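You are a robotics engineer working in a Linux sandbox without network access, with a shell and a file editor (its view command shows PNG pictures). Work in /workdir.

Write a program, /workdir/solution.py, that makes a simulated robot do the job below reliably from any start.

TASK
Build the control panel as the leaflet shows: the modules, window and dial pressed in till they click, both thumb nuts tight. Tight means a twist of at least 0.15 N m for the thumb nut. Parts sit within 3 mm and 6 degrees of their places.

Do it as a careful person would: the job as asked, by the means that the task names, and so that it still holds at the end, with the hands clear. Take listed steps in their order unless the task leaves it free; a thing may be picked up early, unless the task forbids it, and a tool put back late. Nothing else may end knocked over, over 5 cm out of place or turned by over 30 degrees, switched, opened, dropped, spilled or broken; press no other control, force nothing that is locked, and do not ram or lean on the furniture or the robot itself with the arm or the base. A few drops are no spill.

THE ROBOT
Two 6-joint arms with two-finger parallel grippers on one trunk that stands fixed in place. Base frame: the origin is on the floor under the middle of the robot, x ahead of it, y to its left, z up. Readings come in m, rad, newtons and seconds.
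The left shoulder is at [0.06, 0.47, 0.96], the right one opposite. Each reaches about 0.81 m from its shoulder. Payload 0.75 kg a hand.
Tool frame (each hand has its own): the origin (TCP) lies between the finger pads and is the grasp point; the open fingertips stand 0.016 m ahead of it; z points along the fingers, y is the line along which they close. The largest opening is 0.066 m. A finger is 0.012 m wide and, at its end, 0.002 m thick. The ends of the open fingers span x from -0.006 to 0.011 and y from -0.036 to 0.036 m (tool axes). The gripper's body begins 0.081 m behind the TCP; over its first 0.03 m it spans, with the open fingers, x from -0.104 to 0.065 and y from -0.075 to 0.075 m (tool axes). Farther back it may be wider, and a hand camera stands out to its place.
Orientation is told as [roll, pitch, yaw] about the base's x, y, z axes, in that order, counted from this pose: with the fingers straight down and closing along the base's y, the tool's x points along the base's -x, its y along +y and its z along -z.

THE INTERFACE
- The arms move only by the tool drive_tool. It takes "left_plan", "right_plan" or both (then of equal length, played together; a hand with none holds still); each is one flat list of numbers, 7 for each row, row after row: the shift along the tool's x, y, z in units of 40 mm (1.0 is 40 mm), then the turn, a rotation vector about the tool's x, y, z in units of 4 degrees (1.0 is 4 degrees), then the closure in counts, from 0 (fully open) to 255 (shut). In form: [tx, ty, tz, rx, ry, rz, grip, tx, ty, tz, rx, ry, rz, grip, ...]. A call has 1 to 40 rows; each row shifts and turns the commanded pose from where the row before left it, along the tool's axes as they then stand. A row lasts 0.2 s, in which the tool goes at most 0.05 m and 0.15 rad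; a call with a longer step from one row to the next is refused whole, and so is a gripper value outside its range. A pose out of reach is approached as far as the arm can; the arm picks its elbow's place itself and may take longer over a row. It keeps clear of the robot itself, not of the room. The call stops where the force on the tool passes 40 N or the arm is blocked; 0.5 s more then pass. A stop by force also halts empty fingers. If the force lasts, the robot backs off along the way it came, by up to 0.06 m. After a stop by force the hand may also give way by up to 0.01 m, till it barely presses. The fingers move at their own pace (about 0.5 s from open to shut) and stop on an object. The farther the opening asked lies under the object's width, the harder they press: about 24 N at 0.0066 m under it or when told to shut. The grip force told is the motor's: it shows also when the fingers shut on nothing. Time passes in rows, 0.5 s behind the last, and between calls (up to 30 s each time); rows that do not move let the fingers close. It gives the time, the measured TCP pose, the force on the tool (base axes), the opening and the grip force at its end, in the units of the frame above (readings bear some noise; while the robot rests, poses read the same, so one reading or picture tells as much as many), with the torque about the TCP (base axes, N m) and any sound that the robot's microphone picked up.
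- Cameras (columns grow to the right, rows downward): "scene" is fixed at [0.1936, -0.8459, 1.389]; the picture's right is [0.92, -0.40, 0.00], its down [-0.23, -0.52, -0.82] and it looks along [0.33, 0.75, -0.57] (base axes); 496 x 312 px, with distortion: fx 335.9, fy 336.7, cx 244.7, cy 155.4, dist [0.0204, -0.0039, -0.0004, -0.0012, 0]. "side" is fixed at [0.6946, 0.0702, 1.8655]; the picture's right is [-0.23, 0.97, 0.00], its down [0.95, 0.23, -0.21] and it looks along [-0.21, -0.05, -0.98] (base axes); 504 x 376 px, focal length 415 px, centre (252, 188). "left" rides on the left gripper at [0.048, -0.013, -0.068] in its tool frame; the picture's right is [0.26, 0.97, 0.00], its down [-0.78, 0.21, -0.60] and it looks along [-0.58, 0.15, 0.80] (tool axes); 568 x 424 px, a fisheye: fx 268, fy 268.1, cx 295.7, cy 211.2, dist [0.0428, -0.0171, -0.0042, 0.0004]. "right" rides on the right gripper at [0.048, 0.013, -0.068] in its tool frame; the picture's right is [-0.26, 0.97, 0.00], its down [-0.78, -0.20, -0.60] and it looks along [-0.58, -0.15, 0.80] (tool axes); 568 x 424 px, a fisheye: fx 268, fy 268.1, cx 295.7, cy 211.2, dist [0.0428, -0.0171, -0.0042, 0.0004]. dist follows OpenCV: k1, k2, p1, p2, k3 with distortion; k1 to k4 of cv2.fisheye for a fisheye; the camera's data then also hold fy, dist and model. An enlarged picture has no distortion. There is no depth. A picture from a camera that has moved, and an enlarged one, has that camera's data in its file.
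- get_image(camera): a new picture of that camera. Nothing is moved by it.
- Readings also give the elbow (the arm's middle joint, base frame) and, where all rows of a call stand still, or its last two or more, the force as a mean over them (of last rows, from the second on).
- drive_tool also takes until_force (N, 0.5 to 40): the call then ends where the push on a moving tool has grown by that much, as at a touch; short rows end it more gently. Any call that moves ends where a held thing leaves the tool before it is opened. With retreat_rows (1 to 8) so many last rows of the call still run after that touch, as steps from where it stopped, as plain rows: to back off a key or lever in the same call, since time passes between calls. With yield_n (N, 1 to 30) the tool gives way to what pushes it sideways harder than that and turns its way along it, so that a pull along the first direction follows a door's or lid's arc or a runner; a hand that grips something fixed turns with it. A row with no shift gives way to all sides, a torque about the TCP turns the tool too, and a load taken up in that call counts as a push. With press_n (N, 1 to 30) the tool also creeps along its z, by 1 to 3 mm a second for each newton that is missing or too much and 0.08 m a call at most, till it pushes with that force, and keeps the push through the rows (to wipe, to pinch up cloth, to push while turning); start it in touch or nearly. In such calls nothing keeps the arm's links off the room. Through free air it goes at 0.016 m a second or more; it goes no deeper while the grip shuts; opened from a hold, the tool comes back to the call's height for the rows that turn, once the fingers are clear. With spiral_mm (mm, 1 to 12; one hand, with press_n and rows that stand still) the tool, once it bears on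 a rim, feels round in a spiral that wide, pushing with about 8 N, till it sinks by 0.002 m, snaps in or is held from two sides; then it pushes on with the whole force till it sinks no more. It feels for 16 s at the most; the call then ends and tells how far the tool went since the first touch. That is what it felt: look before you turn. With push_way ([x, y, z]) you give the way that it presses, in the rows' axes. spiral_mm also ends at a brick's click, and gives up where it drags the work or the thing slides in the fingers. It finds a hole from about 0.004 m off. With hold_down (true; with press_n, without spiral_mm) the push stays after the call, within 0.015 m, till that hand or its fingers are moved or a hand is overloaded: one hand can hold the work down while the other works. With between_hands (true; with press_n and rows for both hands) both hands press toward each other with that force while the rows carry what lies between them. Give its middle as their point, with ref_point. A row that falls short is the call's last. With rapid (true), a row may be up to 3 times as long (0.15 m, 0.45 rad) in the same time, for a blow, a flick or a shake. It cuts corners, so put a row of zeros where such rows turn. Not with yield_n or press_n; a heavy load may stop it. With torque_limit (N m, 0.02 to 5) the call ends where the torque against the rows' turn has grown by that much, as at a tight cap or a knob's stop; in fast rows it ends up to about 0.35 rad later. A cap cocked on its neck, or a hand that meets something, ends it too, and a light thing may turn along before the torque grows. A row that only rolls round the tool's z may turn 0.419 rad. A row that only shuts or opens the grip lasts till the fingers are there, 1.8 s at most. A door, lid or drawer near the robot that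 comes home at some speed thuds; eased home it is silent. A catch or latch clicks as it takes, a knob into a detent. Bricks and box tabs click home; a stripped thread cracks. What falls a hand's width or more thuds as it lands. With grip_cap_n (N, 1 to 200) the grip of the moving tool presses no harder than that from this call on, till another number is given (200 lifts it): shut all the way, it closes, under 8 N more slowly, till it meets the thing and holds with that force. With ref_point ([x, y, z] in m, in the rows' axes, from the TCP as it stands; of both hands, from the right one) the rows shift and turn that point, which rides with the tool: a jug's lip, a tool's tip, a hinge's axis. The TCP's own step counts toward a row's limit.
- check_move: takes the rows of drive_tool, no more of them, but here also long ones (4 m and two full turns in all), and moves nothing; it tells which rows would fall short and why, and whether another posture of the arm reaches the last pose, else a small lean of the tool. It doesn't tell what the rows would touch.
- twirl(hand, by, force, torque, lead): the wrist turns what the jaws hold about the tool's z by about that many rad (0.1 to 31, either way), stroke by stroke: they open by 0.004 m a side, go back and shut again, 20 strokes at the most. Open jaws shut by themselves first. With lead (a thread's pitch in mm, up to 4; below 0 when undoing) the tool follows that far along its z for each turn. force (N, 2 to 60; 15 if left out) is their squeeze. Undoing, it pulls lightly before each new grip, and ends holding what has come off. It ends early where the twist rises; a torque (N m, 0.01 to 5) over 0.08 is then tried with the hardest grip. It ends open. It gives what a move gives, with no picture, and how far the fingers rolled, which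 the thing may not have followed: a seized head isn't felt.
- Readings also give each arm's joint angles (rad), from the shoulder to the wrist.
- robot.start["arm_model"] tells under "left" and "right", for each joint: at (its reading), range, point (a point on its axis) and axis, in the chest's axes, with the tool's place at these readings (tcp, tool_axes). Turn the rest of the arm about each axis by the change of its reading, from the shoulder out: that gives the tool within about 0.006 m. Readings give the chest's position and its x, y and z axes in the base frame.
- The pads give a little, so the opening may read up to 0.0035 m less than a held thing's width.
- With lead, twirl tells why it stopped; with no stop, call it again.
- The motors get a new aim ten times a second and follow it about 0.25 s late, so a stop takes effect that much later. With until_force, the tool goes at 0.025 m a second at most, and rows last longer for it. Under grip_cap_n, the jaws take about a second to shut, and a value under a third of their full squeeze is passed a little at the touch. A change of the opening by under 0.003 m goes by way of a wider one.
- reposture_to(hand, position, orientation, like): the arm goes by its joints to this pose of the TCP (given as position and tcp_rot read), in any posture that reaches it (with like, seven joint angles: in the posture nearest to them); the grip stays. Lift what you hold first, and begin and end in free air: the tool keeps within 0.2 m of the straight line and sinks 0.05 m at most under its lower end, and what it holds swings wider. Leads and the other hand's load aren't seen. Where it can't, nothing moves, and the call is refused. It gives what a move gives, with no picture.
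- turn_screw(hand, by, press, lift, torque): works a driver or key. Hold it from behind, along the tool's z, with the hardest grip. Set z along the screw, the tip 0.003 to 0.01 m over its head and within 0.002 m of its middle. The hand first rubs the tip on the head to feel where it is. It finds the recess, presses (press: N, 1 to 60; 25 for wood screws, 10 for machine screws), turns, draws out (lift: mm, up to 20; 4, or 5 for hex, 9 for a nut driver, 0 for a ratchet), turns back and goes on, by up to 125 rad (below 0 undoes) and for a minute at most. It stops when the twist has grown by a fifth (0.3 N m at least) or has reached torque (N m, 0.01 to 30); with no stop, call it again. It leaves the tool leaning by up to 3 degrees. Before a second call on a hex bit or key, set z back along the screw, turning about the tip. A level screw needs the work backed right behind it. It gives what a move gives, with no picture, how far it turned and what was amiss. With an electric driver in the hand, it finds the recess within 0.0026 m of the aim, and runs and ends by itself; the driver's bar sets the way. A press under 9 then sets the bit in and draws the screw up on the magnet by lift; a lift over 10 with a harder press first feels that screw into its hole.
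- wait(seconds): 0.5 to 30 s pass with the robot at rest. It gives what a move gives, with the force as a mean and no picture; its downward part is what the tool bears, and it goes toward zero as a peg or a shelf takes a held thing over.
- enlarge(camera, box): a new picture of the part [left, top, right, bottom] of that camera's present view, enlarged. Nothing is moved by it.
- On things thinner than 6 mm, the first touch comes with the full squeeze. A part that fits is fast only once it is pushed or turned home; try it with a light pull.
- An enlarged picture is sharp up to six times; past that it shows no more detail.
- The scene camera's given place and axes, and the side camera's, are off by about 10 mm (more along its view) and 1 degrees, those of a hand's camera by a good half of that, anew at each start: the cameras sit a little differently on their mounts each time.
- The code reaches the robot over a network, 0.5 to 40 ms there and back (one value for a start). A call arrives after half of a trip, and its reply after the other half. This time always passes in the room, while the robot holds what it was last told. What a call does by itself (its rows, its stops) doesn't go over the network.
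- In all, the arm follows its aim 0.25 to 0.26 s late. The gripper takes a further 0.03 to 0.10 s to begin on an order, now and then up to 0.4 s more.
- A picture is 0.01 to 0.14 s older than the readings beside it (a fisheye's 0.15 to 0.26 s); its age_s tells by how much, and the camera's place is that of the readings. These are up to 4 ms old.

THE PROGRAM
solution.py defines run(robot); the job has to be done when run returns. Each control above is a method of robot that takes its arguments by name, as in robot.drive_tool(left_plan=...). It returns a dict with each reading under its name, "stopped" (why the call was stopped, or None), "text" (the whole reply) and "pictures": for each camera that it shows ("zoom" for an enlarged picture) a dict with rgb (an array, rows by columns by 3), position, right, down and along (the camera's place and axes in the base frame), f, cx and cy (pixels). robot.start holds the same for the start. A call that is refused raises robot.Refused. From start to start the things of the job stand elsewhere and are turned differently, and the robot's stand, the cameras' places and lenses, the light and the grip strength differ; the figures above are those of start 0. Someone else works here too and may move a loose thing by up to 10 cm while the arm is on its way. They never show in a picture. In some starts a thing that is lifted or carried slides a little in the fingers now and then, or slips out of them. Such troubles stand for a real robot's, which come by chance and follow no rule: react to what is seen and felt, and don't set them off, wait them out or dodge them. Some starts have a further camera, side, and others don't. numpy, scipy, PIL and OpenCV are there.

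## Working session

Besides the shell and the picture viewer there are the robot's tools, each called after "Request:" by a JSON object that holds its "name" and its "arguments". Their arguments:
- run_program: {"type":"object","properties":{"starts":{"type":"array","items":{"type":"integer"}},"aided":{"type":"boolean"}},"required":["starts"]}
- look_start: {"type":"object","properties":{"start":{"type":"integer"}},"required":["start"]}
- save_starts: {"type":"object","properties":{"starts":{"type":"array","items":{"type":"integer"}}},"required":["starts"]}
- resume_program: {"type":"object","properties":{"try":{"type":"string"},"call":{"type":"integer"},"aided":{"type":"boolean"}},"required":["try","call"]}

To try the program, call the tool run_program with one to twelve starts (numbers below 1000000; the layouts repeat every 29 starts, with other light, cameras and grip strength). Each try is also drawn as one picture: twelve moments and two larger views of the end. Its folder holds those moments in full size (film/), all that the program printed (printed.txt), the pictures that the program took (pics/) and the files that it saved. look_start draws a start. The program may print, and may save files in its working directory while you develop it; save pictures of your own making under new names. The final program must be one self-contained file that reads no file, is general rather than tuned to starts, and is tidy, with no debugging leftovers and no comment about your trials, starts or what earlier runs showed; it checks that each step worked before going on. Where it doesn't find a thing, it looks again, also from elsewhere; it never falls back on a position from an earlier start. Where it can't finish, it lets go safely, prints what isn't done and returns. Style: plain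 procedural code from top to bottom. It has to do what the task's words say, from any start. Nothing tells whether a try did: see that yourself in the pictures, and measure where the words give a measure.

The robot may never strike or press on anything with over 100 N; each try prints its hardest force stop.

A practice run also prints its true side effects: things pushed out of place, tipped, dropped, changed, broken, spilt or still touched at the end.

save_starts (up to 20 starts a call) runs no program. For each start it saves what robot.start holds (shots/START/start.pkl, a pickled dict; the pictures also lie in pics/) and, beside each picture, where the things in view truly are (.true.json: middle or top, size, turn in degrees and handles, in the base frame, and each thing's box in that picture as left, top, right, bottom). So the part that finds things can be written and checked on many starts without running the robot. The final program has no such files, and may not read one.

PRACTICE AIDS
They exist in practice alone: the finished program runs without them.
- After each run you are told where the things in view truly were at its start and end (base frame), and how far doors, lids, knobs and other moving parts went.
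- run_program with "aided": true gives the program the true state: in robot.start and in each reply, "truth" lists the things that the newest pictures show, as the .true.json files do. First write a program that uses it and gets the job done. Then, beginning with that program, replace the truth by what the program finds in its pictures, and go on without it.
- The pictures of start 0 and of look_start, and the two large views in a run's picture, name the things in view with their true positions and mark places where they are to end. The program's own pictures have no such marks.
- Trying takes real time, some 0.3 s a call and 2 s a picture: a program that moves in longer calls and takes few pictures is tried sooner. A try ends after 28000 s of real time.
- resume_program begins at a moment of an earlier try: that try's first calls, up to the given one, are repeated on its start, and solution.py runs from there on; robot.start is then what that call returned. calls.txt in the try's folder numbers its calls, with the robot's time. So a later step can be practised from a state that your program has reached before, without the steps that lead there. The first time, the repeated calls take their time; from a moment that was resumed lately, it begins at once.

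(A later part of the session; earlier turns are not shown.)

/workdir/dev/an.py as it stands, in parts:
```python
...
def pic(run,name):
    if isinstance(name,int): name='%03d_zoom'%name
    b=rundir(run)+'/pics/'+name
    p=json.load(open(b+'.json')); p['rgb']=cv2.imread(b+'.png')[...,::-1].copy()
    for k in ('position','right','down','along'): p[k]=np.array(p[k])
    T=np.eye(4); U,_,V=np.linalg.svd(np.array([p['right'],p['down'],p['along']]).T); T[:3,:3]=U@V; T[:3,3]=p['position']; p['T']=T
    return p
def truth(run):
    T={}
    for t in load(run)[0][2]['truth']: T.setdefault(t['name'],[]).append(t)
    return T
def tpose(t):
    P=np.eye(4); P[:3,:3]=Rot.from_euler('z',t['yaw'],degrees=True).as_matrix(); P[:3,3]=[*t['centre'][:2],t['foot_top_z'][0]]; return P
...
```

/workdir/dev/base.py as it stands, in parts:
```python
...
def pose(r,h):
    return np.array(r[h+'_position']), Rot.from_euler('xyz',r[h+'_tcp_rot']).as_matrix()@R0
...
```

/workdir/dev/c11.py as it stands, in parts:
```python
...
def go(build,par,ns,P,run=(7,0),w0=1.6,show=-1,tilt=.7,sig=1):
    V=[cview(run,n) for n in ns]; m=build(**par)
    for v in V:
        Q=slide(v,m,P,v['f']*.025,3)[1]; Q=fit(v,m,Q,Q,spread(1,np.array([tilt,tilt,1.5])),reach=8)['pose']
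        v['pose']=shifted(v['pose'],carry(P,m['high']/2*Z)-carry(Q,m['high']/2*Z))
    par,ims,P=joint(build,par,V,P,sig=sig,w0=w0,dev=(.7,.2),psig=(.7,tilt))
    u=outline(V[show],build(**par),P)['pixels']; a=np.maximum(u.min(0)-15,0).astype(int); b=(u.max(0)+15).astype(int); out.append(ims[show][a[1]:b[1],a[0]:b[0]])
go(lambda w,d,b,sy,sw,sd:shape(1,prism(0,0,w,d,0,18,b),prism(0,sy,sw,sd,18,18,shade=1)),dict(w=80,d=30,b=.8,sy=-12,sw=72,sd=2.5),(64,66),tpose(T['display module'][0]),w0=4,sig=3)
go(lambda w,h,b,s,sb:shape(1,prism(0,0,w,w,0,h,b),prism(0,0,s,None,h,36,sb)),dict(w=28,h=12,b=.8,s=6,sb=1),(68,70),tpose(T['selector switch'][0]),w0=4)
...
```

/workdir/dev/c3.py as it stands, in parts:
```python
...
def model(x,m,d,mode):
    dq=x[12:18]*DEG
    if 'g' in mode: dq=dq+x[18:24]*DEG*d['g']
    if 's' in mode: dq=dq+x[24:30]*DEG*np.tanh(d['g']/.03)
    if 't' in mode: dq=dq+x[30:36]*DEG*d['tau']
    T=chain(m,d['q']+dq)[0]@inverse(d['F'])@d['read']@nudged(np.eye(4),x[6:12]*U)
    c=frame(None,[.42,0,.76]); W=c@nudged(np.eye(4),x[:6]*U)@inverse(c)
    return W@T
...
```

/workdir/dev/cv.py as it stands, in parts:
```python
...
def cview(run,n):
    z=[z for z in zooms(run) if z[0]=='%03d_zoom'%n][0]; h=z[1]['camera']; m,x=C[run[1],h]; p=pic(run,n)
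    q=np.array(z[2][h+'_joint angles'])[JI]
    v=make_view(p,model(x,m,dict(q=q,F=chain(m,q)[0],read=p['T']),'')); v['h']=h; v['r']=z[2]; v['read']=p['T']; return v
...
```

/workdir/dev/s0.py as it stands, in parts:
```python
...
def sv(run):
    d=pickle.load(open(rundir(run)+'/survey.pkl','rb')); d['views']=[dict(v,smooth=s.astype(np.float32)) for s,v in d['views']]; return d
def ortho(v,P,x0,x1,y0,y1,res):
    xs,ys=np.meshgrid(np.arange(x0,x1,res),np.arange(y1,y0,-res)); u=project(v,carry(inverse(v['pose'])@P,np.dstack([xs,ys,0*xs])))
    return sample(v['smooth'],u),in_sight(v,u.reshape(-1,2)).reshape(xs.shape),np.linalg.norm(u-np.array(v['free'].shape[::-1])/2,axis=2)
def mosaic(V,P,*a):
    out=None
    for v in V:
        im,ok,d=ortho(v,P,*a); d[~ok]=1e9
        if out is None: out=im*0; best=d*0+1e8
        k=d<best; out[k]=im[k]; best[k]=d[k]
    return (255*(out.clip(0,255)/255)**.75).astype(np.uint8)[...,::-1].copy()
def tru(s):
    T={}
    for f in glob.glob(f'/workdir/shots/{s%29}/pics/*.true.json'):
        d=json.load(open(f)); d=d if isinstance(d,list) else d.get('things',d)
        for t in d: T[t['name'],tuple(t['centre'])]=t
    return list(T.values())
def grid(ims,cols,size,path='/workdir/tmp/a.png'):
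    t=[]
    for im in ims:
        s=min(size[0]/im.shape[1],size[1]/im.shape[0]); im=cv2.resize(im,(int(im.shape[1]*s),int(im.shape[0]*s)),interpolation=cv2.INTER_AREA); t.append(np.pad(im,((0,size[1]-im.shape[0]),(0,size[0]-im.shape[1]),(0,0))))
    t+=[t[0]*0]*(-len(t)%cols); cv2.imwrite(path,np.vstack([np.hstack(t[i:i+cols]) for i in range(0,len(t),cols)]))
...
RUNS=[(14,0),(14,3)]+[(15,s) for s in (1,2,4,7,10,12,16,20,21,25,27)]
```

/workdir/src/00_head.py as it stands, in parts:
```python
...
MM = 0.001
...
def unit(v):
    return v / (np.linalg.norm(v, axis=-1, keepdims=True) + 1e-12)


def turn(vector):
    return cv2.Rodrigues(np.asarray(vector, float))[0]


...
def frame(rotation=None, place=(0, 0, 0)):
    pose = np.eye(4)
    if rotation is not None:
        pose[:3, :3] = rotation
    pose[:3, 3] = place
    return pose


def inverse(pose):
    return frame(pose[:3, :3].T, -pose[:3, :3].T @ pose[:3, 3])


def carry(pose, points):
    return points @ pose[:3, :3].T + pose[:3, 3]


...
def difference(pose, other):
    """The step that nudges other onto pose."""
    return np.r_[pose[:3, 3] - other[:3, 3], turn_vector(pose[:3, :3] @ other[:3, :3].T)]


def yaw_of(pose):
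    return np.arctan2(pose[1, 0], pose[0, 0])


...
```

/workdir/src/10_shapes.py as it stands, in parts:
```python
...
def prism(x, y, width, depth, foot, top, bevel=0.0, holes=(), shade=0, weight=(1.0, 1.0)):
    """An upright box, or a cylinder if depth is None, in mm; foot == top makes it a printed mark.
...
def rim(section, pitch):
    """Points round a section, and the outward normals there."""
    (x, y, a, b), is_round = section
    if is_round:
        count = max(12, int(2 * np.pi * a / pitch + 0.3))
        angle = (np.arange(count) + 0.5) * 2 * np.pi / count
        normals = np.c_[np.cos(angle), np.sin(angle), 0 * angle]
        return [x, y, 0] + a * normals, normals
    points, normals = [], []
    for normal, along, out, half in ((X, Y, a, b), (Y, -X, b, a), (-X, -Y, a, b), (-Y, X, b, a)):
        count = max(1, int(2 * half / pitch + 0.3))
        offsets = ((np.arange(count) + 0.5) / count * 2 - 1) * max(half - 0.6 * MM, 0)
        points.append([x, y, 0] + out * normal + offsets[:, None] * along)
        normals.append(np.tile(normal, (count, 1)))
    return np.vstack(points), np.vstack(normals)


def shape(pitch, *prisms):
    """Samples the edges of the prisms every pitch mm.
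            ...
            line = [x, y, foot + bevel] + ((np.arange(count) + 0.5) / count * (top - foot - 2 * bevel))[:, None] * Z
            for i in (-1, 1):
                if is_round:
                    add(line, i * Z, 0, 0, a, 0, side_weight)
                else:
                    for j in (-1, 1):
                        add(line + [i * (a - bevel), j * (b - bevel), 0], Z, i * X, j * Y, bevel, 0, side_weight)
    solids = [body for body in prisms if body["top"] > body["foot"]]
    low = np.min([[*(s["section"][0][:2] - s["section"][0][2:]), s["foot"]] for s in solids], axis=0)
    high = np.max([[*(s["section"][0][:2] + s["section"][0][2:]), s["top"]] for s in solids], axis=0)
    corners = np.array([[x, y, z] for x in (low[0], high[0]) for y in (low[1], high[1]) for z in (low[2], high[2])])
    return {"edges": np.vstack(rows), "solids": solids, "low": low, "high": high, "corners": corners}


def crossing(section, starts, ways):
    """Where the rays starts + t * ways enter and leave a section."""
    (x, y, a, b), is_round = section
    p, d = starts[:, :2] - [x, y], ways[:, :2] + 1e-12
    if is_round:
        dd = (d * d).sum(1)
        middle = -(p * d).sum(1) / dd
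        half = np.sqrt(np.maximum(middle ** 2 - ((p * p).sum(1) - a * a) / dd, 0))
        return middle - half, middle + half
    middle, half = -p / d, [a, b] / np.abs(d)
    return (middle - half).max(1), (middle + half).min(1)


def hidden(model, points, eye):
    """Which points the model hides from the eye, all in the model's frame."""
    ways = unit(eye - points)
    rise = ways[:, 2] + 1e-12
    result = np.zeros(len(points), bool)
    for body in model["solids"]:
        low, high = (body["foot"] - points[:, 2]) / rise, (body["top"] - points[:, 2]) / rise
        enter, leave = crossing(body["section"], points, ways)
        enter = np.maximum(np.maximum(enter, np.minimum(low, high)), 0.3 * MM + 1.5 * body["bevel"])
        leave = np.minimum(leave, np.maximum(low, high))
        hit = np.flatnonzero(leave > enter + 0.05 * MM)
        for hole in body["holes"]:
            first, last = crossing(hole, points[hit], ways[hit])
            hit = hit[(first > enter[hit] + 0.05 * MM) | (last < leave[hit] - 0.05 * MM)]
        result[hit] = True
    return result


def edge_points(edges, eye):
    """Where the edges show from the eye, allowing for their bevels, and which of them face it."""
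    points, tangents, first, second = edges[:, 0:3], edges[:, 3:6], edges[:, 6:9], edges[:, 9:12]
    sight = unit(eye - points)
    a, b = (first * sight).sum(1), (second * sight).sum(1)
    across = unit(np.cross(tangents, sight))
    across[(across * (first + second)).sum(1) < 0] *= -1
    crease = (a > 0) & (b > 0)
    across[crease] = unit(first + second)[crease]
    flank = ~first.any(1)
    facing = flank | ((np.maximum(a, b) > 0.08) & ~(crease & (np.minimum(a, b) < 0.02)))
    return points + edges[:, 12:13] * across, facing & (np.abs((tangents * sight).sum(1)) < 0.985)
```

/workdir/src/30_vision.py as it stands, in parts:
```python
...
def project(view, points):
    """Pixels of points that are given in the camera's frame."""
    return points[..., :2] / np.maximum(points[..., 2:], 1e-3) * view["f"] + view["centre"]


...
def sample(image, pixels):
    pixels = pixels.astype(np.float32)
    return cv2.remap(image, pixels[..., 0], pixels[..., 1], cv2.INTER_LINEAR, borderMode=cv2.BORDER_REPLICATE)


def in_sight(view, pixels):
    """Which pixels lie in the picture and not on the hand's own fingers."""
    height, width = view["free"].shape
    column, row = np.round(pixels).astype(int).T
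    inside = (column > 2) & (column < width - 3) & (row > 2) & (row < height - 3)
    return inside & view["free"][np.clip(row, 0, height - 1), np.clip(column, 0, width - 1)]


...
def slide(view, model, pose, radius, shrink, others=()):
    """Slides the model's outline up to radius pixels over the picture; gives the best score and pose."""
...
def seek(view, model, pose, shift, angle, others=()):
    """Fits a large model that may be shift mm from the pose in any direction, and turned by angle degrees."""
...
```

View /workdir/tmp/a.png

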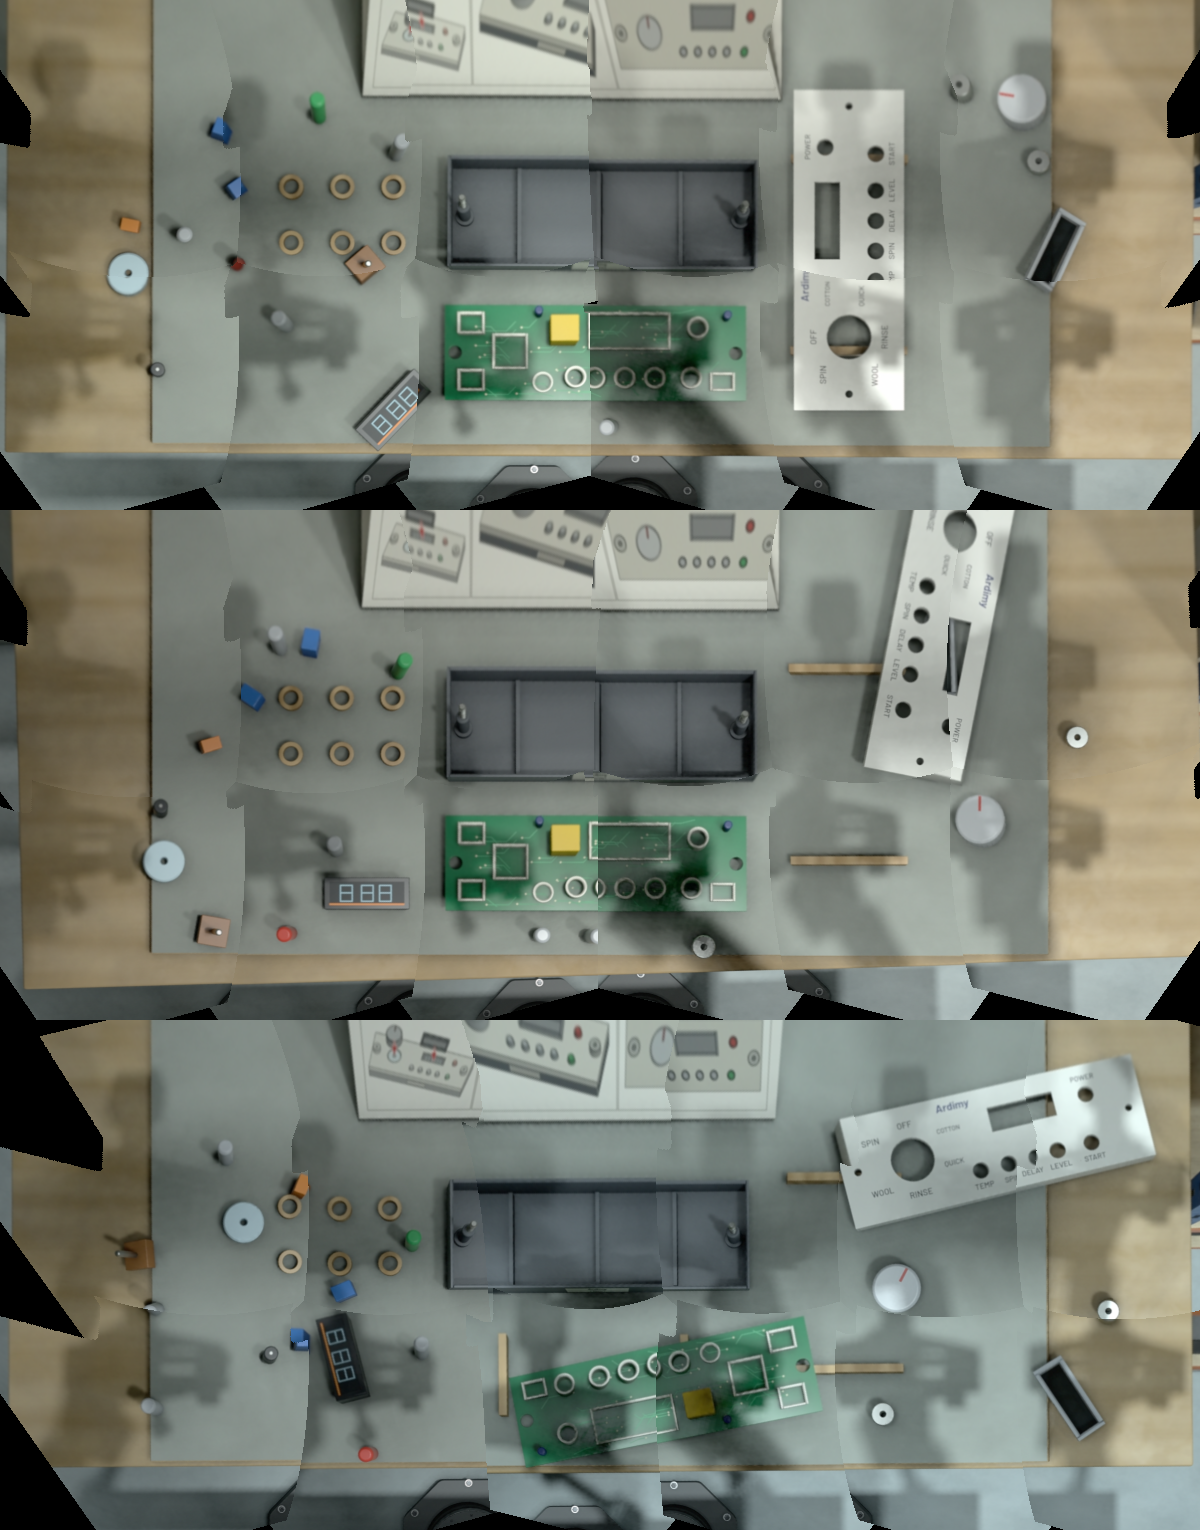

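```bash
cd /workdir/dev && cat > c12.py <<'E'
from cv import *
T=truth(7); out=[]
for name,k,ns,r in (('display module',0,(64,66),.05),('selector switch',0,(68,70),.028),('red push button',0,(73,75),.02),('relay',1,(77,79),.02),('coding plug',0,(82,84),.018),('light ring',0,(86,88),.026),('buzzer',0,(90,93),.015)):
    for n in ns:
        v=cview((7,0),n); c=carry(inverse(v['pose']),np.array(T[name][k]['centre'])); u=project(v,c); w=r*v['f']/c[2]
        im=cv2.getRectSubPix(pic((7,0),n)['rgb'],(int(2*w),int(2*w)),tuple(map(float,u))); out.append((255*(im/255)**.7).astype(np.uint8)[...,::-1])
    print(name,T[name][k]['size'])
import s0; s0.grid(out,5,(260,260))
E
python3 c12.py 2>&1 | tail -8
```

```text
display module [0.08, 0.03, 0.018]
selector switch [0.028, 0.028, 0.036]
red push button [0.014, 0.014, 0.03]
relay [0.02, 0.015, 0.016]
coding plug [0.018, 0.012, 0.017]
light ring [0.04, 0.04, 0.01]
buzzer [0.014, 0.014, 0.015]
```

View /workdir/tmp/a.png

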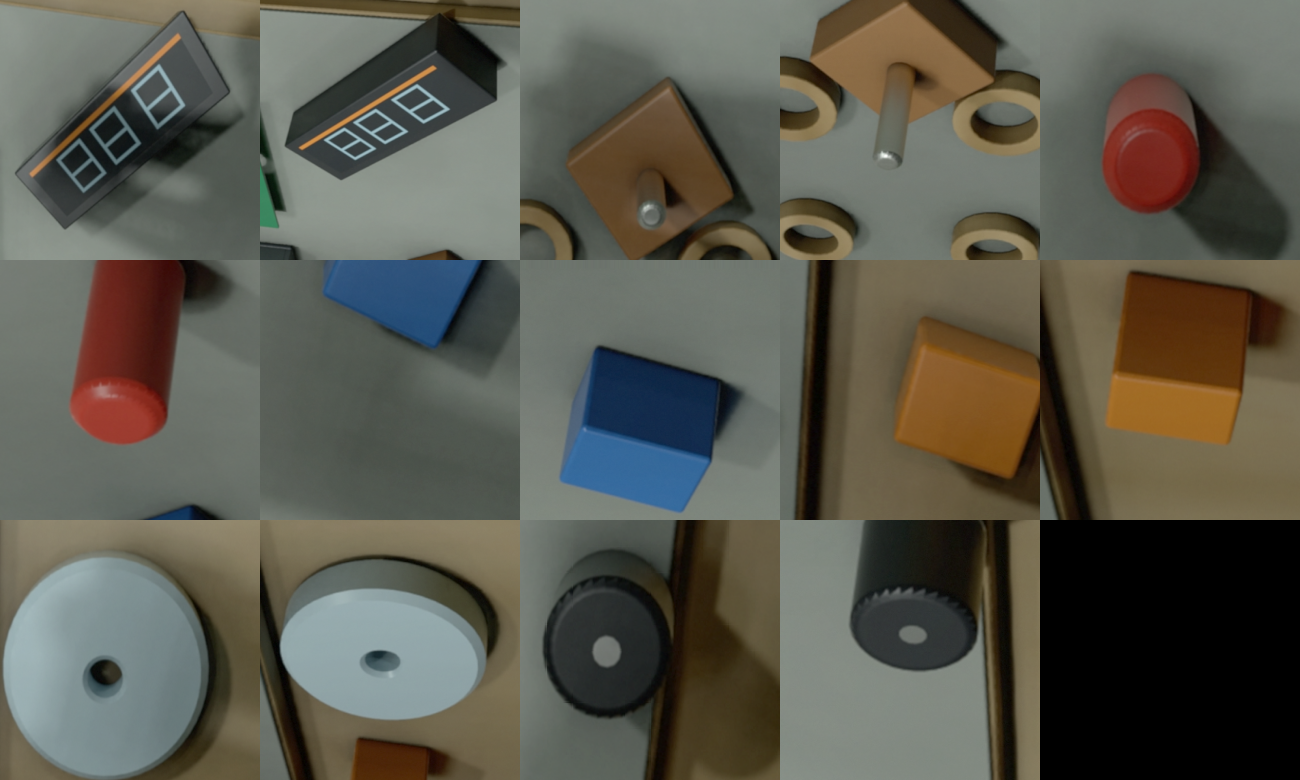

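```bash
cd /workdir/dev && python3 - <<'E'
s=open('c11.py').read()
head=s[:s.index("go(lambda w,d,b,sy")]
open('c11.py','w').write(head+'''
def digits(p,w,h,y,t=1.2): return [prism(i*p,y,w,h,18.1,18.1,holes=[(i*p,y+j*(h-t)/4,w-2*t,(h-3*t)/2) for j in (-1,1)],shade=1) for i in (-1,0,1)]
go(lambda sy,sw,sd,p,w,h,y,t:shape(1,prism(0,0,80,30,0,18,.6),prism(0,sy,sw,sd,18.1,18.1,shade=1),*digits(p,w,h,y,t)),dict(sy=-11.5,sw=71,sd=3,p=18,w=12,h=17,y=1,t=1.4),(64,66),tpose(T['display module'][0]),w0=4,sig=2)
go(lambda w,h,s,c:shape(1,prism(0,0,w,w,0,h,.6),prism(0,0,s,None,h,36-c),prism(0,0,s-2*c,None,36-c,36,weight=(1,0))),dict(w=28,h=10,s=6,c=1),(68,70),tpose(T['selector switch'][0]),w0=6,sig=2)
go(lambda w,c,e,h:shape(1,prism(0,0,w,None,0,h-c),prism(0,0,e,None,h-c,h,weight=(1,0))),dict(w=14,c=1.5,e=11,h=30),(73,75),tpose(T['red push button'][0]),w0=3)
go(lambda w,d,h,b:shape(1,prism(0,0,w,d,0,h,b)),dict(w=20,d=15,h=16,b=.6),(77,79),tpose(T['relay'][1]),w0=3)
go(lambda w,h,c,e,i,j,k:shape(1,prism(0,0,w,None,0,h-c,0,[(0,0,j,None)]),prism(0,0,e,None,h-c,h,0,[(0,0,i,None)],weight=(1,0))),dict(w=40,h=10,c=1.5,e=37,i=8,j=6.6,k=0),(86,88),tpose(T['light ring'][0]),w0=3)
go(lambda w,h,c,e,i:shape(1,prism(0,0,w,None,0,h-c),prism(0,0,e,None,h-c,h,weight=(1,0)),prism(0,0,i,None,h+.1,h+.1,shade=1)),dict(w=14,h=15,c=1,e=12,i=3.3),(90,93),tpose(T['buzzer'][0]),w0=3)
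K=tpose(T['panel housing'][0])
go(lambda o,i,h,x,y:shape(1,*[prism(x+a*50,y,o,None,0,h,0,[(x+a*50,y,i,None)],shade=1) for a in (0,1)]),dict(o=24,i=15,h=5,x=-260,y=-27.5),(68,70),K,w0=2)
def housing(L,D,H,rx,rh,bd,pd,ph,sd,w):
    P=[prism(0,0,L,D,0,H,0,[(0,0,L-2*w,D-2*w)],0)]
    P+=[prism(x,0,3,92,3,rh,shade=1,weight=(.5,0)) for x in (-rx,0,rx)]
    for x in (-138,138): P+=[prism(x,0,bd,None,3,8),prism(x,0,pd,None,8,ph,1.2),prism(x,0,sd,None,ph,45,1)]
    return shape(1.5,*P,prism(0,0,L-2*w-.1,D-2*w-.1,0,3,weight=(.5,0)))
go(housing,dict(L=306,D=102,H=20,rx=80,rh=8,bd=18,pd=12,ph=30,sd=6,w=3),(28,33,37,42,44,46,97,26),K,w0=1.3,tilt=.2,sig=.5)
import s0; s0.grid(out,4,(380,330))
''')
E
python3 c11.py 2>&1 | tail -18
```

```text
sy=-11.86(0.05), sw=70.55(0.40), sd=5.78(0.07), p=17.37(0.07), w=11.98(0.09), h=16.18(0.08), y=0.38(0.04), t=1.33(0.05)
   [ 0.85  0.65] [373.06 170.53 748.51] [ 2.64  2.11 -43.18]
w=28.84(0.13), h=11.61(0.09), s=6.01(0.07), c=0.76(0.09)
   [ 0.27  0.81] [515.10 201.14 748.91] [ 0.71 -0.61 -140.13]
w=14.17(0.09), c=1.44(0.11), e=11.13(0.11), h=29.60(0.32)
   [ 0.87  0.74] [516.05 325.98 748.95] [ 0.07 -0.67 -27.00]
w=19.61(0.18), d=14.95(0.33), h=15.23(0.30), b=-0.42(0.42)
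   [ 0.12  0.95] [644.98 344.94 749.13] [-0.04 -0.41 70.46]
w=40.31(0.16), h=8.63(0.09), c=1.58(0.07), e=37.31(0.15), i=6.91(0.12), j=7.08(0.15), k=0.00(1.00)
   [ 0.88  0.80] [507.23 436.95 740.39] [ 0.01 -0.44 -107.00]
w=14.01(0.11), h=15.94(0.73), c=0.77(0.26), e=11.77(0.11), i=2.99(0.12)
   [ 0.96  0.15] [409.91 406.04 749.01] [ 0.54  0.56  9.00]
o=23.31(0.09), i=15.14(0.08), h=5.75(0.07), x=-259.62(0.65), y=-28.83(0.72)
   [ 0.13  0.85] [562.33 -37.21 750.01] [ 1.56 -0.45 -90.05]
L=305.47(0.13), D=99.64(0.16), H=19.22(0.04), rx=80.84(0.09), rh=7.71(0.14), bd=17.58(0.15), pd=11.84(0.12), ph=30.09(0.11), sd=5.47(0.15), w=0.35(0.04)
   [ 0.48  0.81  0.89  0.67  0.77  0.78  0.82  0.44] [561.82 -37.44 749.23] [ 0.35 -0.21 -90.27]
```

View /workdir/tmp/a.png

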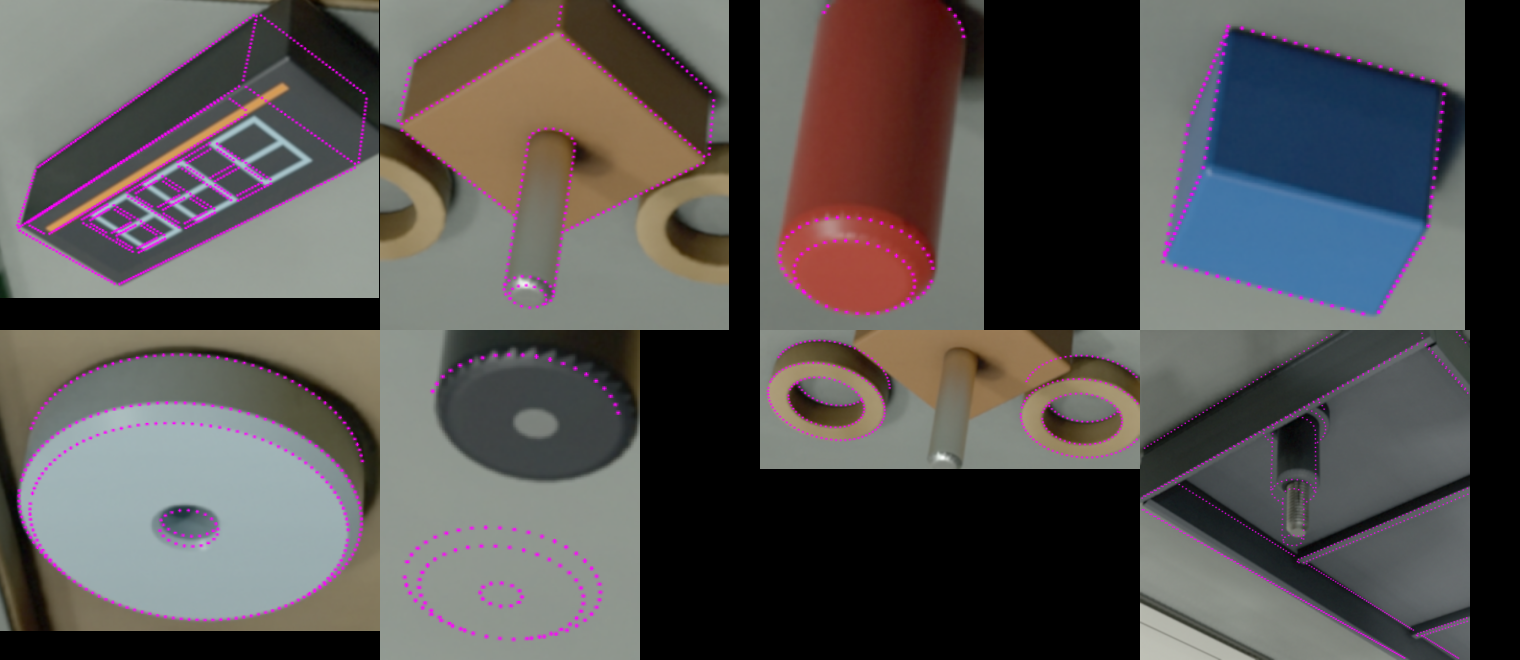

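```bash
cd /workdir/dev && cat > c13.py <<'E'
from cv import *
import s0
T=truth(7); out=[]
def orth(v,P,x0,x1,y0,y1,res,step):
    im=s0.mosaic([v],P,*(np.array([x0,x1,y0,y1,res])*MM))
    for x in range(-1000,1000,step):
        u=int((x-x0)/res); cv2.line(im,(u,0),(u,8 if x else 20),(0,255,255)); u=int((y1-x)/res); cv2.line(im,(0,u),(8 if x else 20,u),(0,255,255))
    return im
m=shape(1,prism(0,0,80,30,0,18,.6)); v=cview((7,0),66); P=tpose(T['display module'][0])
f=seek(v,m,P,25,4); f=seek(v,m,f['pose'],9,2); print(f['share'],difference(f['pose'],P)/s0.U); Q=f['pose']@frame(None,.018*Z)
out.append(orth(v,Q,-45,45,-20,20,.2,10))
im=s0.ortho(v,Q,-.04,.04,-.015,.015,.0001)[0]
def cr(p,o,s): t=(p.max()+p.min())/2; return np.round(o+s*.1*(np.flatnonzero(np.diff(p>t))+.5),1)
print('x digits',cr(im[90:110,20:-20,2].mean(0),-38,1)); print('y',cr(im[15:-10,380:420,0].mean(1),13.5,-1)); print('stripe',cr(im[255:268,20:-20,0].mean(0),-38,1))
d=s0.sv((15,20)); TT={t['name']:t for t in s0.tru(20)}; H=tpose(TT['panel housing']); B=tpose(TT['circuit board'])
K=frame(turn(Z*yaw_of(d['board'])),[*d['board'][:2,3],B[2,3]])@inverse(B)@H
for v in d['views']:
    for p,r in (([.468,-.155,.005],.055),([0,-.051,.01],.05)):
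        c=carry(inverse(v['pose'])@K,np.array(p)); u=project(v,c); w=r*v['f']/c[2]
        if in_sight(v,u[None])[0]: out.append((255*(cv2.getRectSubPix(v['smooth'],(int(2*w),int(2*w)),tuple(map(float,u)))/255)**.7).astype(np.uint8)[...,::-1])
for n in (12,15): out.append((255*(pic((7,0),n)['rgb']/255)**.7).astype(np.uint8)[...,::-1])
s0.grid(out,4,(380,300))
E
python3 c13.py 2>&1 | tail -5
```

```text
0.9132724862495574 [-12.08 -1.88 -1.26 -0.32 -2.07 -2.30]
x digits [-25.40 -24.00 -14.20 -12.80 -5.50 -4.10  5.40  6.90 11.50 12.80 22.40 23.80]
y [ 8.10  7.40  1.10  0.30 -6.80 -7.60 -9.00 -11.00]
stripe [-35.00 35.60]
```

View /workdir/tmp/a.png

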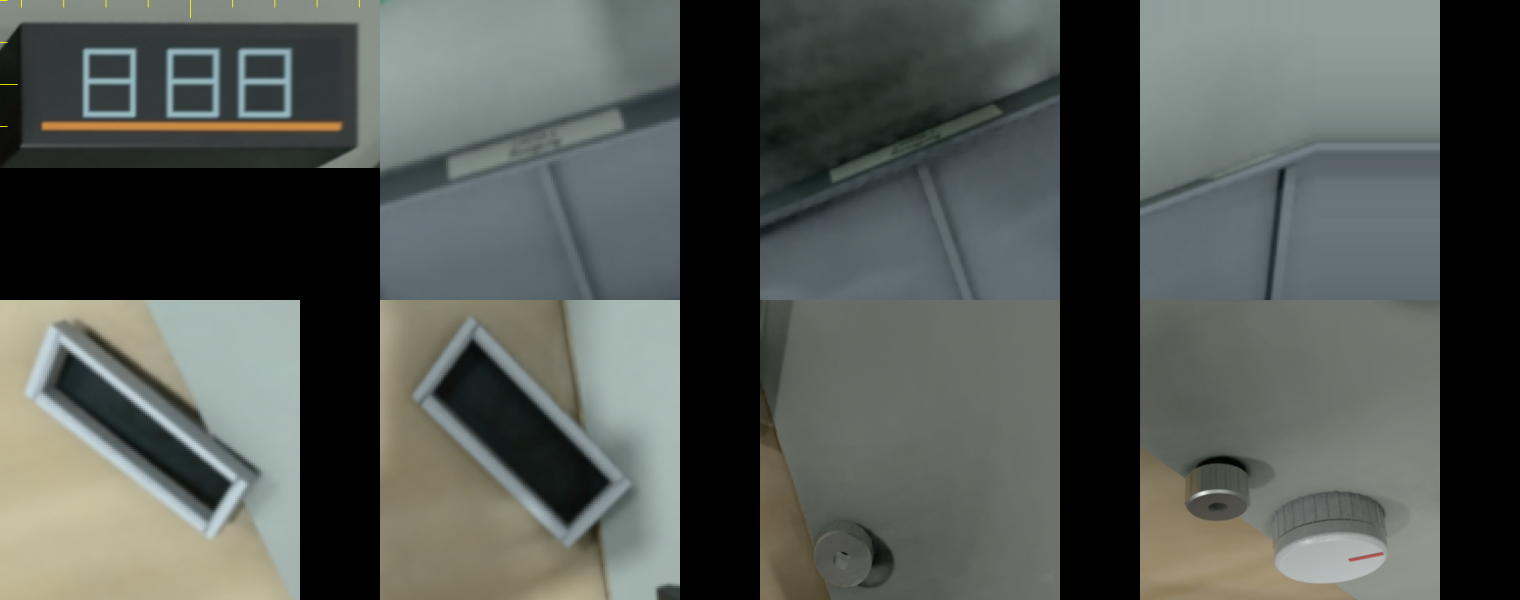

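```bash
cd /workdir && cat > src/20_parts.py <<'E'


# ---------------------------------------------------------------- the kit
# A part's x runs along the panel to the right, its y to the back, its z up from its foot.

BUTTON_SPOTS = [(-24, -25), (4, -25), (32, -25), (60, -25), (94, -25), (100, 22)]
POST_SPOTS = [(-138, 0), (138, 0)]


def socket(x, y, width, depth, top):
    outer = (width + 5.7, None) if depth is None else (width + 5.35, depth + 5.35)
    inner = (width + 0.8, None if depth is None else depth + 0.8)
    return prism(x, y, *outer, 2, top, holes=[(x, y, *inner)], shade=1, weight=(1, 0.3))


def digit(x):
    return prism(x, 0.3, 12.4, 16.5, 18.1, 18.1, holes=[(x, 4.3, 9.6, 5.8), (x, -3.3, 9.6, 6.5)], shade=1,
                 weight=(0.5, 0))


STATION = shape(
    3,
    prism(0, 22, 897, 500, -9, 0, weight=(0.3, 0)),
    *[prism(x, y, 23, None, 0, 6, holes=[(x, y, 15, None)]) for x in (-310, -260, -210) for y in (-27.7, 27.7)],
    *[prism(x, -137, 8, 80, 0, 9) for x in (-98, 81)], *[prism(247.5, y, 112, 8, 0, 9) for y in (-132, 57.5)])
HOUSING = shape(
    2,
    prism(0, 0, 306, 102, 0, 19.5, holes=[(0, 0, 300, 96)]), prism(0, 0, 300, 96, 0, 3, weight=(0.3, 0)),
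    *[prism(x, 0, 3, 92, 3, 8, shade=1, weight=(0.5, 0)) for x in (-80, 0, 80)],
    *[prism(x, y, width, None, foot, top, bevel) for x, y in POST_SPOTS
      for width, foot, top, bevel in ((18, 3, 8, 0), (12, 8, 30, 1.2), (5.7, 30, 45, 1))])
BOARD = shape(
    2,
    prism(0, 0, 296, 92, 0, 2, holes=[(x, y, 13, None) for x, y in POST_SPOTS], weight=(1, 0)),
    *[socket(x, y, 14, None, 11.9) for x, y in BUTTON_SPOTS],
    socket(-54, -29, 14, None, 5.9), socket(124, -28, 18, 12, 6.7), socket(32, 20, 80, 30, 6.7),
    socket(-85, 0, 28, 28, 6.7), socket(-122, 27, 20, 15, 6.7), socket(-122, -27, 20, 15, 6.7),
    prism(-35, 18, 26, 24, 2, 19, 0.6), prism(128, 34, 8, None, 2, 12, 0.6), prism(-58, 37, 8, None, 2, 12, 0.6))
FASCIA = shape(
    2,
    prism(0, 0, 306, 102, 10, 13, weight=(1, 0),
          holes=[(-85, 0, 41.3, None), (32, 20, 71.4, 23.5), *[(x, y, 6.6, None) for x, y in POST_SPOTS],
                 *[(x, y, 15.3, None) for x, y in BUTTON_SPOTS]]),
    prism(0, 0, 306, 102, 0, 10, holes=[(0, 0, 300, 96)], weight=(0, 0.3)))
SELECTOR = shape(1, prism(0, 0, 28, 28, 0, 12, 0.6), prism(0, 0, 6, None, 12, 35.2),
                 prism(0, 0, 4.4, None, 35.2, 36, weight=(0.5, 0)))
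DISPLAY = shape(1.5, prism(0, 0, 80, 30, 0, 18, 0.6), prism(0, -10, 70.6, 2.1, 18.1, 18.1, shade=1),
                digit(-19.4), digit(0.4), digit(17.4))
BUZZER = shape(0.7, prism(0, 0, 14, None, 0, 14), prism(0, 0, 12, None, 14, 15, weight=(0.3, 0)),
               prism(0, 0, 3.1, None, 15.1, 15.1, shade=1, weight=(2, 0)))
PLUG = shape(1, prism(0, 0, 18, 12, 0, 17, 0.6))
RELAY = shape(1, prism(0, 0, 20, 15, 0, 16, 0.6))
BUTTON = shape(0.8, prism(0, 0, 14, None, 0, 28.5), prism(0, 0, 11, None, 28.5, 30, weight=(0.5, 0)))
RING = shape(1, prism(0, 0, 37, None, 0, 1.5, holes=[(0, 0, 8.3, None)], weight=(0, 0)),
             prism(0, 0, 40, None, 1.5, 8.5, holes=[(0, 0, 6.8, None)]),
             prism(0, 0, 37, None, 8.5, 10, holes=[(0, 0, 8.3, None)], weight=(0.5, 0)))
NUT = shape(0.8, prism(0, 0, 16, None, 0, 3, holes=[(0, 0, 6.6, None)], weight=(0, 0)),
            prism(0, 0, 22.4, None, 3, 14, 0.6, holes=[(0, 0, 6.6, None)]))
DIAL = shape(1.5, prism(0, 0, 46, None, 0, 18.7, 1), prism(0, 14, 2, 13, 18.8, 18.8, shade=-1, weight=(2, 0)))
WINDOW = shape(1.5, prism(0, 0, 70.6, 22.6, 0, 4.5, weight=(0, 0.3)),
               prism(0, 0, 78, 32, 4.5, 12, 0.4, holes=[(0, 0, 68, 23)], weight=(1, 0.5)))
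E
cd dev && cat > s4.py <<'E'
from s0 import *
import collections
S=collections.defaultdict(list)
for r in RUNS:
    d=sv(r); TT=tru(r[1]); T={t['name']:t for t in TT}; H=tpose(T['panel housing']); B=tpose(T['circuit board'])
    if r[1]==1: H=frame(turn(-Z*np.pi/2),[.557,-.035,.749])
    W=frame(turn(Z*yaw_of(d['board'])),[*d['board'][:2,3],B[2,3]])@inverse(B); K=W@H; row=[]
    for v in d['views']:
        im,ok,_=ortho(v,K,-.44,.44,-.22,.11,.004); ok[:, 70:150]=False
        if ok.sum()>200: c=np.log(im[ok]+4); c=np.median(c[c[:,1]>np.percentile(c[:,1],30)],0); row.append([c[0]-c[1],c[2]-c[1],np.exp(c[1])/100])
    if r[1] in (0,4,12,20,27): print(r[1]); print((np.array(row).T*100).astype(int))
E
python3 s4.py
```

```text
0
[[ -5  -7  -6  -6  -7  -7  -2  -1  -5  -4  -4  -5]
 [ -8 -10  -8 -10  -7  -9  -6  -6  -7  -7  -8  -8]
 [124  99 112 110 145 111 171 144 155 147 130 119]]
4
[[ -5  -5  -5  -5  -5  -5  -6  -5  -6  -5  -6  -3]
 [ -6  -9  -8  -8  -7  -8  -7  -9  -6  -6  -6  -4]
 [104  84  98 102 114  93 153 118 151 128 156 171]]
12
[[ -6  -7  -8  -7  -8  -7  -8  -7  -6  -7  -7  -8]
 [ -8 -10  -8  -9  -4  -6  -6  -5  -5  -5  -6  -5]
 [122 115 140 110 115 107 139 126 122 121 136 116]]
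20
[[ -9  -9  -9  -8 -13 -12 -13 -12 -12 -11 -12 -12]
 [ -5  -5  -4  -5  -4  -5  -4  -3  -3  -3  -3  -3]
 [ 98  87 121 111 133 102 155 127 149 136 162 157]]
27
[[ -4  -3  -3  -3  -4  -3  -7  -7 -11  -8 -11 -11]
 [-10 -12 -10 -11 -10 -12  -2  -2  -3  -2  -2  -4]
 [110  80  93  93 113  85 163 153 156 150 149 115]]
```

```bash
cd /workdir && python3 - <<'E'
s=open('src/10_shapes.py').read()
a=s.index("def hidden("); b=s.index("def edge_points(")
s=s[:a]+'''def first_hit(model, starts, ways):
    """How far each ray goes till it meets the model, not counting the surface that it starts on."""
    rise = ways[:, 2] + 1e-12
    result = np.full(len(starts), np.inf)
    for body in model["solids"]:
        low, high = (body["foot"] - starts[:, 2]) / rise, (body["top"] - starts[:, 2]) / rise
        enter, leave = crossing(body["section"], starts, ways)
        enter = np.maximum(np.maximum(enter, np.minimum(low, high)), 0.3 * MM + 1.5 * body["bevel"])
        leave = np.minimum(leave, np.maximum(low, high)) - 0.05 * MM
        hit = np.flatnonzero(leave > enter)
        for hole in body["holes"]:
            first, last = crossing(hole, starts[hit], ways[hit])
            enter[hit] = np.where(first < enter[hit] + 0.05 * MM, np.maximum(last, enter[hit]), enter[hit])
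            hit = hit[leave[hit] > enter[hit]]
        result[hit] = np.minimum(result[hit], enter[hit])
    return result


def hidden(model, points, eye):
    """Which points the model hides from the eye, all in the model's frame."""
    return np.isfinite(first_hit(model, points, unit(eye - points)))


def top_heights(model, pose, spots):
    """The height of the model's top over each spot, or minus infinity beside it."""
    starts = carry(inverse(pose), np.c_[spots, np.full(len(spots), 2.0)])
    return 2.0 - first_hit(model, starts, np.broadcast_to(-pose[2, :3], starts.shape))


'''+s[b:]
old=s[s.index('    low = np.min([[*(s["section"]'):s.index("def crossing(")]
s=s.replace(old,'''    skin = np.vstack([rim(body["section"], 3 * pitch)[0] + height * Z
                      for body in solids for height in (body["foot"], body["top"])])
    low, high = skin.min(0), skin.max(0)
    corners = np.array([[x, y, z] for x in (low[0], high[0]) for y in (low[1], high[1]) for z in (low[2], high[2])])
    return {"edges": np.vstack(rows), "solids": solids, "skin": skin, "corners": corners, "size": high - low,
            "middle": high[2] / 2 * Z, "radius": np.linalg.norm(skin - high[2] / 2 * Z, axis=1).max()}


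''')
s=s.replace('''        count = max(12, int(2 * np.pi * a / pitch + 0.3))
        angle = (np.arange(count) + 0.5) * 2 * np.pi / count
''','''        angle = np.linspace(0, 2 * np.pi, 4 * max(3, round(np.pi * a / 2 / pitch)), endpoint=False)
''')
open('src/10_shapes.py','w').write(s)
E
cd dev && cat > s4.py <<'E'
from s0 import *
import collections
S=collections.defaultdict(list)
M={'grey push button':BUTTON,'green push button':BUTTON,'red push button':BUTTON,'light ring':RING,'fascia':FASCIA,'display module':DISPLAY,'selector switch':SELECTOR,'relay':RELAY,'coding plug':PLUG,'buzzer':BUZZER,'panel housing':HOUSING,'circuit board':BOARD,'nut':NUT,'dial':DIAL,'window':WINDOW}
EX={0:[('nut',359,131,0),('nut',437,58,0),('dial',420,120,0),('window',455,-28,-4)],4:[('nut',476,-7,-9),('nut',103,-214,0),('dial',380,-89,0)],20:[('nut',506,-70,-9),('nut',282,-173,0),('dial',297,-46,0),('window',468,-157,-9)]}
ims=[]
for r in RUNS:
    d=sv(r); TT=tru(r[1]); T={t['name']:t for t in TT}; H=tpose(T['panel housing']); B=tpose(T['circuit board'])
    if r[1]==1: H=frame(turn(-Z*np.pi/2),[.557,-.035,.749])
    W=frame(turn(Z*yaw_of(d['board'])),[*d['board'][:2,3],B[2,3]])@inverse(B); K=W@H; row=[]
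    for v in d['views']:
        im,ok,_=ortho(v,K,-.44,.44,-.22,.11,.004); ok[:, 70:150]=False
        c=np.log(im[ok]+6); row.append(np.median(c[c[:,1]>np.percentile(c[:,1],30)],0))
    items=[(t['name'],W@tpose(t)) for t in TT if t['tilt']<10]+[(n,K@frame(None,np.array(p)*MM)) for n,*p in EX.get(r[1],[])]
    for i,v in enumerate(d['views']):
        wh=np.median([c-c[1] for c in (row[:4] if i<4 else row[-4:] if i>7 else row[i:i+1])],0)+np.log(np.percentile(v['smooth'][...,1],70)+6)
        for n,P in items:
            m=M[n]; e=min(m['size'][:2])*.35; g=np.mgrid[-e:e:9j,-e:e:9j].reshape(2,-1).T+P[:2,3]; z=top_heights(m,P,g); p=np.c_[g,z][np.isfinite(z)]
            u=project(v,carry(inverse(v['pose']),p))
            if not in_sight(v,u).all(): continue
            Q=slide(v,m,P,10,1)[1]; u=project(v,carry(inverse(v['pose'])@Q@inverse(P),p))
            c=np.log(sample(v['smooth'],u[None])[0]+6)-wh; S[n].append(np.median(np.c_[c[:,0]-c[:,1],c[:,2]-c[:,1],c[:,1]],0))
        for n,p in (('wood',[-.52,0,-.009]),('wood',[.52,0,-.009])):
            u=project(v,carry(inverse(v['pose'])@K,np.array([p])))
            if in_sight(v,u)[0]: c=np.log(sample(v['smooth'],u[None])[0,0]+6)-wh; S[n].append([c[0]-c[1],c[2]-c[1],c[1]])
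for n,v in S.items(): print(n,len(v),(np.percentile(v,[0,10,50,90,100],0).T*100).astype(int).tolist())
E
python3 s4.py
```

```text
circuit board 26 [[-64, -40, -31, -22, -17], [-28, -23, -17, -11, -9], [-67, -64, -12, 10, 11]]
grey push button 100 [[-2, 0, 0, 1, 1], [5, 6, 7, 8, 8], [-29, -11, 21, 49, 55]]
display module 25 [[-17, -15, -9, -1, 0], [7, 8, 10, 12, 13], [-197, -133, -87, -29, -13]]
panel housing 27 [[-7, -5, -1, -1, -1], [7, 8, 10, 11, 12], [-84, -52, -41, -30, -16]]
red push button 31 [[41, 61, 108, 130, 138], [-22, -20, -9, 1, 4], [-139, -131, -81, -7, 17]]
selector switch 25 [[23, 27, 36, 43, 48], [-60, -50, -29, -13, -8], [-94, -82, -35, -7, 4]]
relay 56 [[-99, -83, -53, -13, -7], [28, 36, 56, 62, 67], [-83, -65, -29, 18, 32]]
buzzer 30 [[-8, -5, -1, 1, 2], [1, 4, 6, 8, 9], [-196, -172, -110, -26, 0]]
green push button 25 [[-126, -105, -84, -48, -38], [-69, -58, -47, -30, -24], [-71, -32, 14, 37, 49]]
light ring 24 [[-10, -10, -9, -8, -6], [8, 9, 10, 11, 11], [1, 9, 36, 50, 64]]
wood 53 [[15, 16, 18, 19, 21], [-32, -26, -23, -20, -18], [-66, -41, -19, 4, 21]]
fascia 18 [[1, 2, 2, 3, 3], [0, 0, 1, 2, 2], [2, 12, 23, 36, 51]]
nut 11 [[1, 1, 2, 4, 4], [0, 0, 2, 3, 3], [-57, -54, -29, 33, 45]]
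window 4 [[-14, -13, -10, -7, -6], [-1, -1, 0, 5, 5], [-236, -235, -218, -183, -173]]
dial 5 [[0, 0, 0, 1, 1], [6, 6, 6, 6, 6], [-4, -4, 8, 31, 43]]
coding plug 34 [[39, 43, 57, 62, 64], [-138, -125, -80, -23, -19], [-74, -50, -22, 23, 30]]
```

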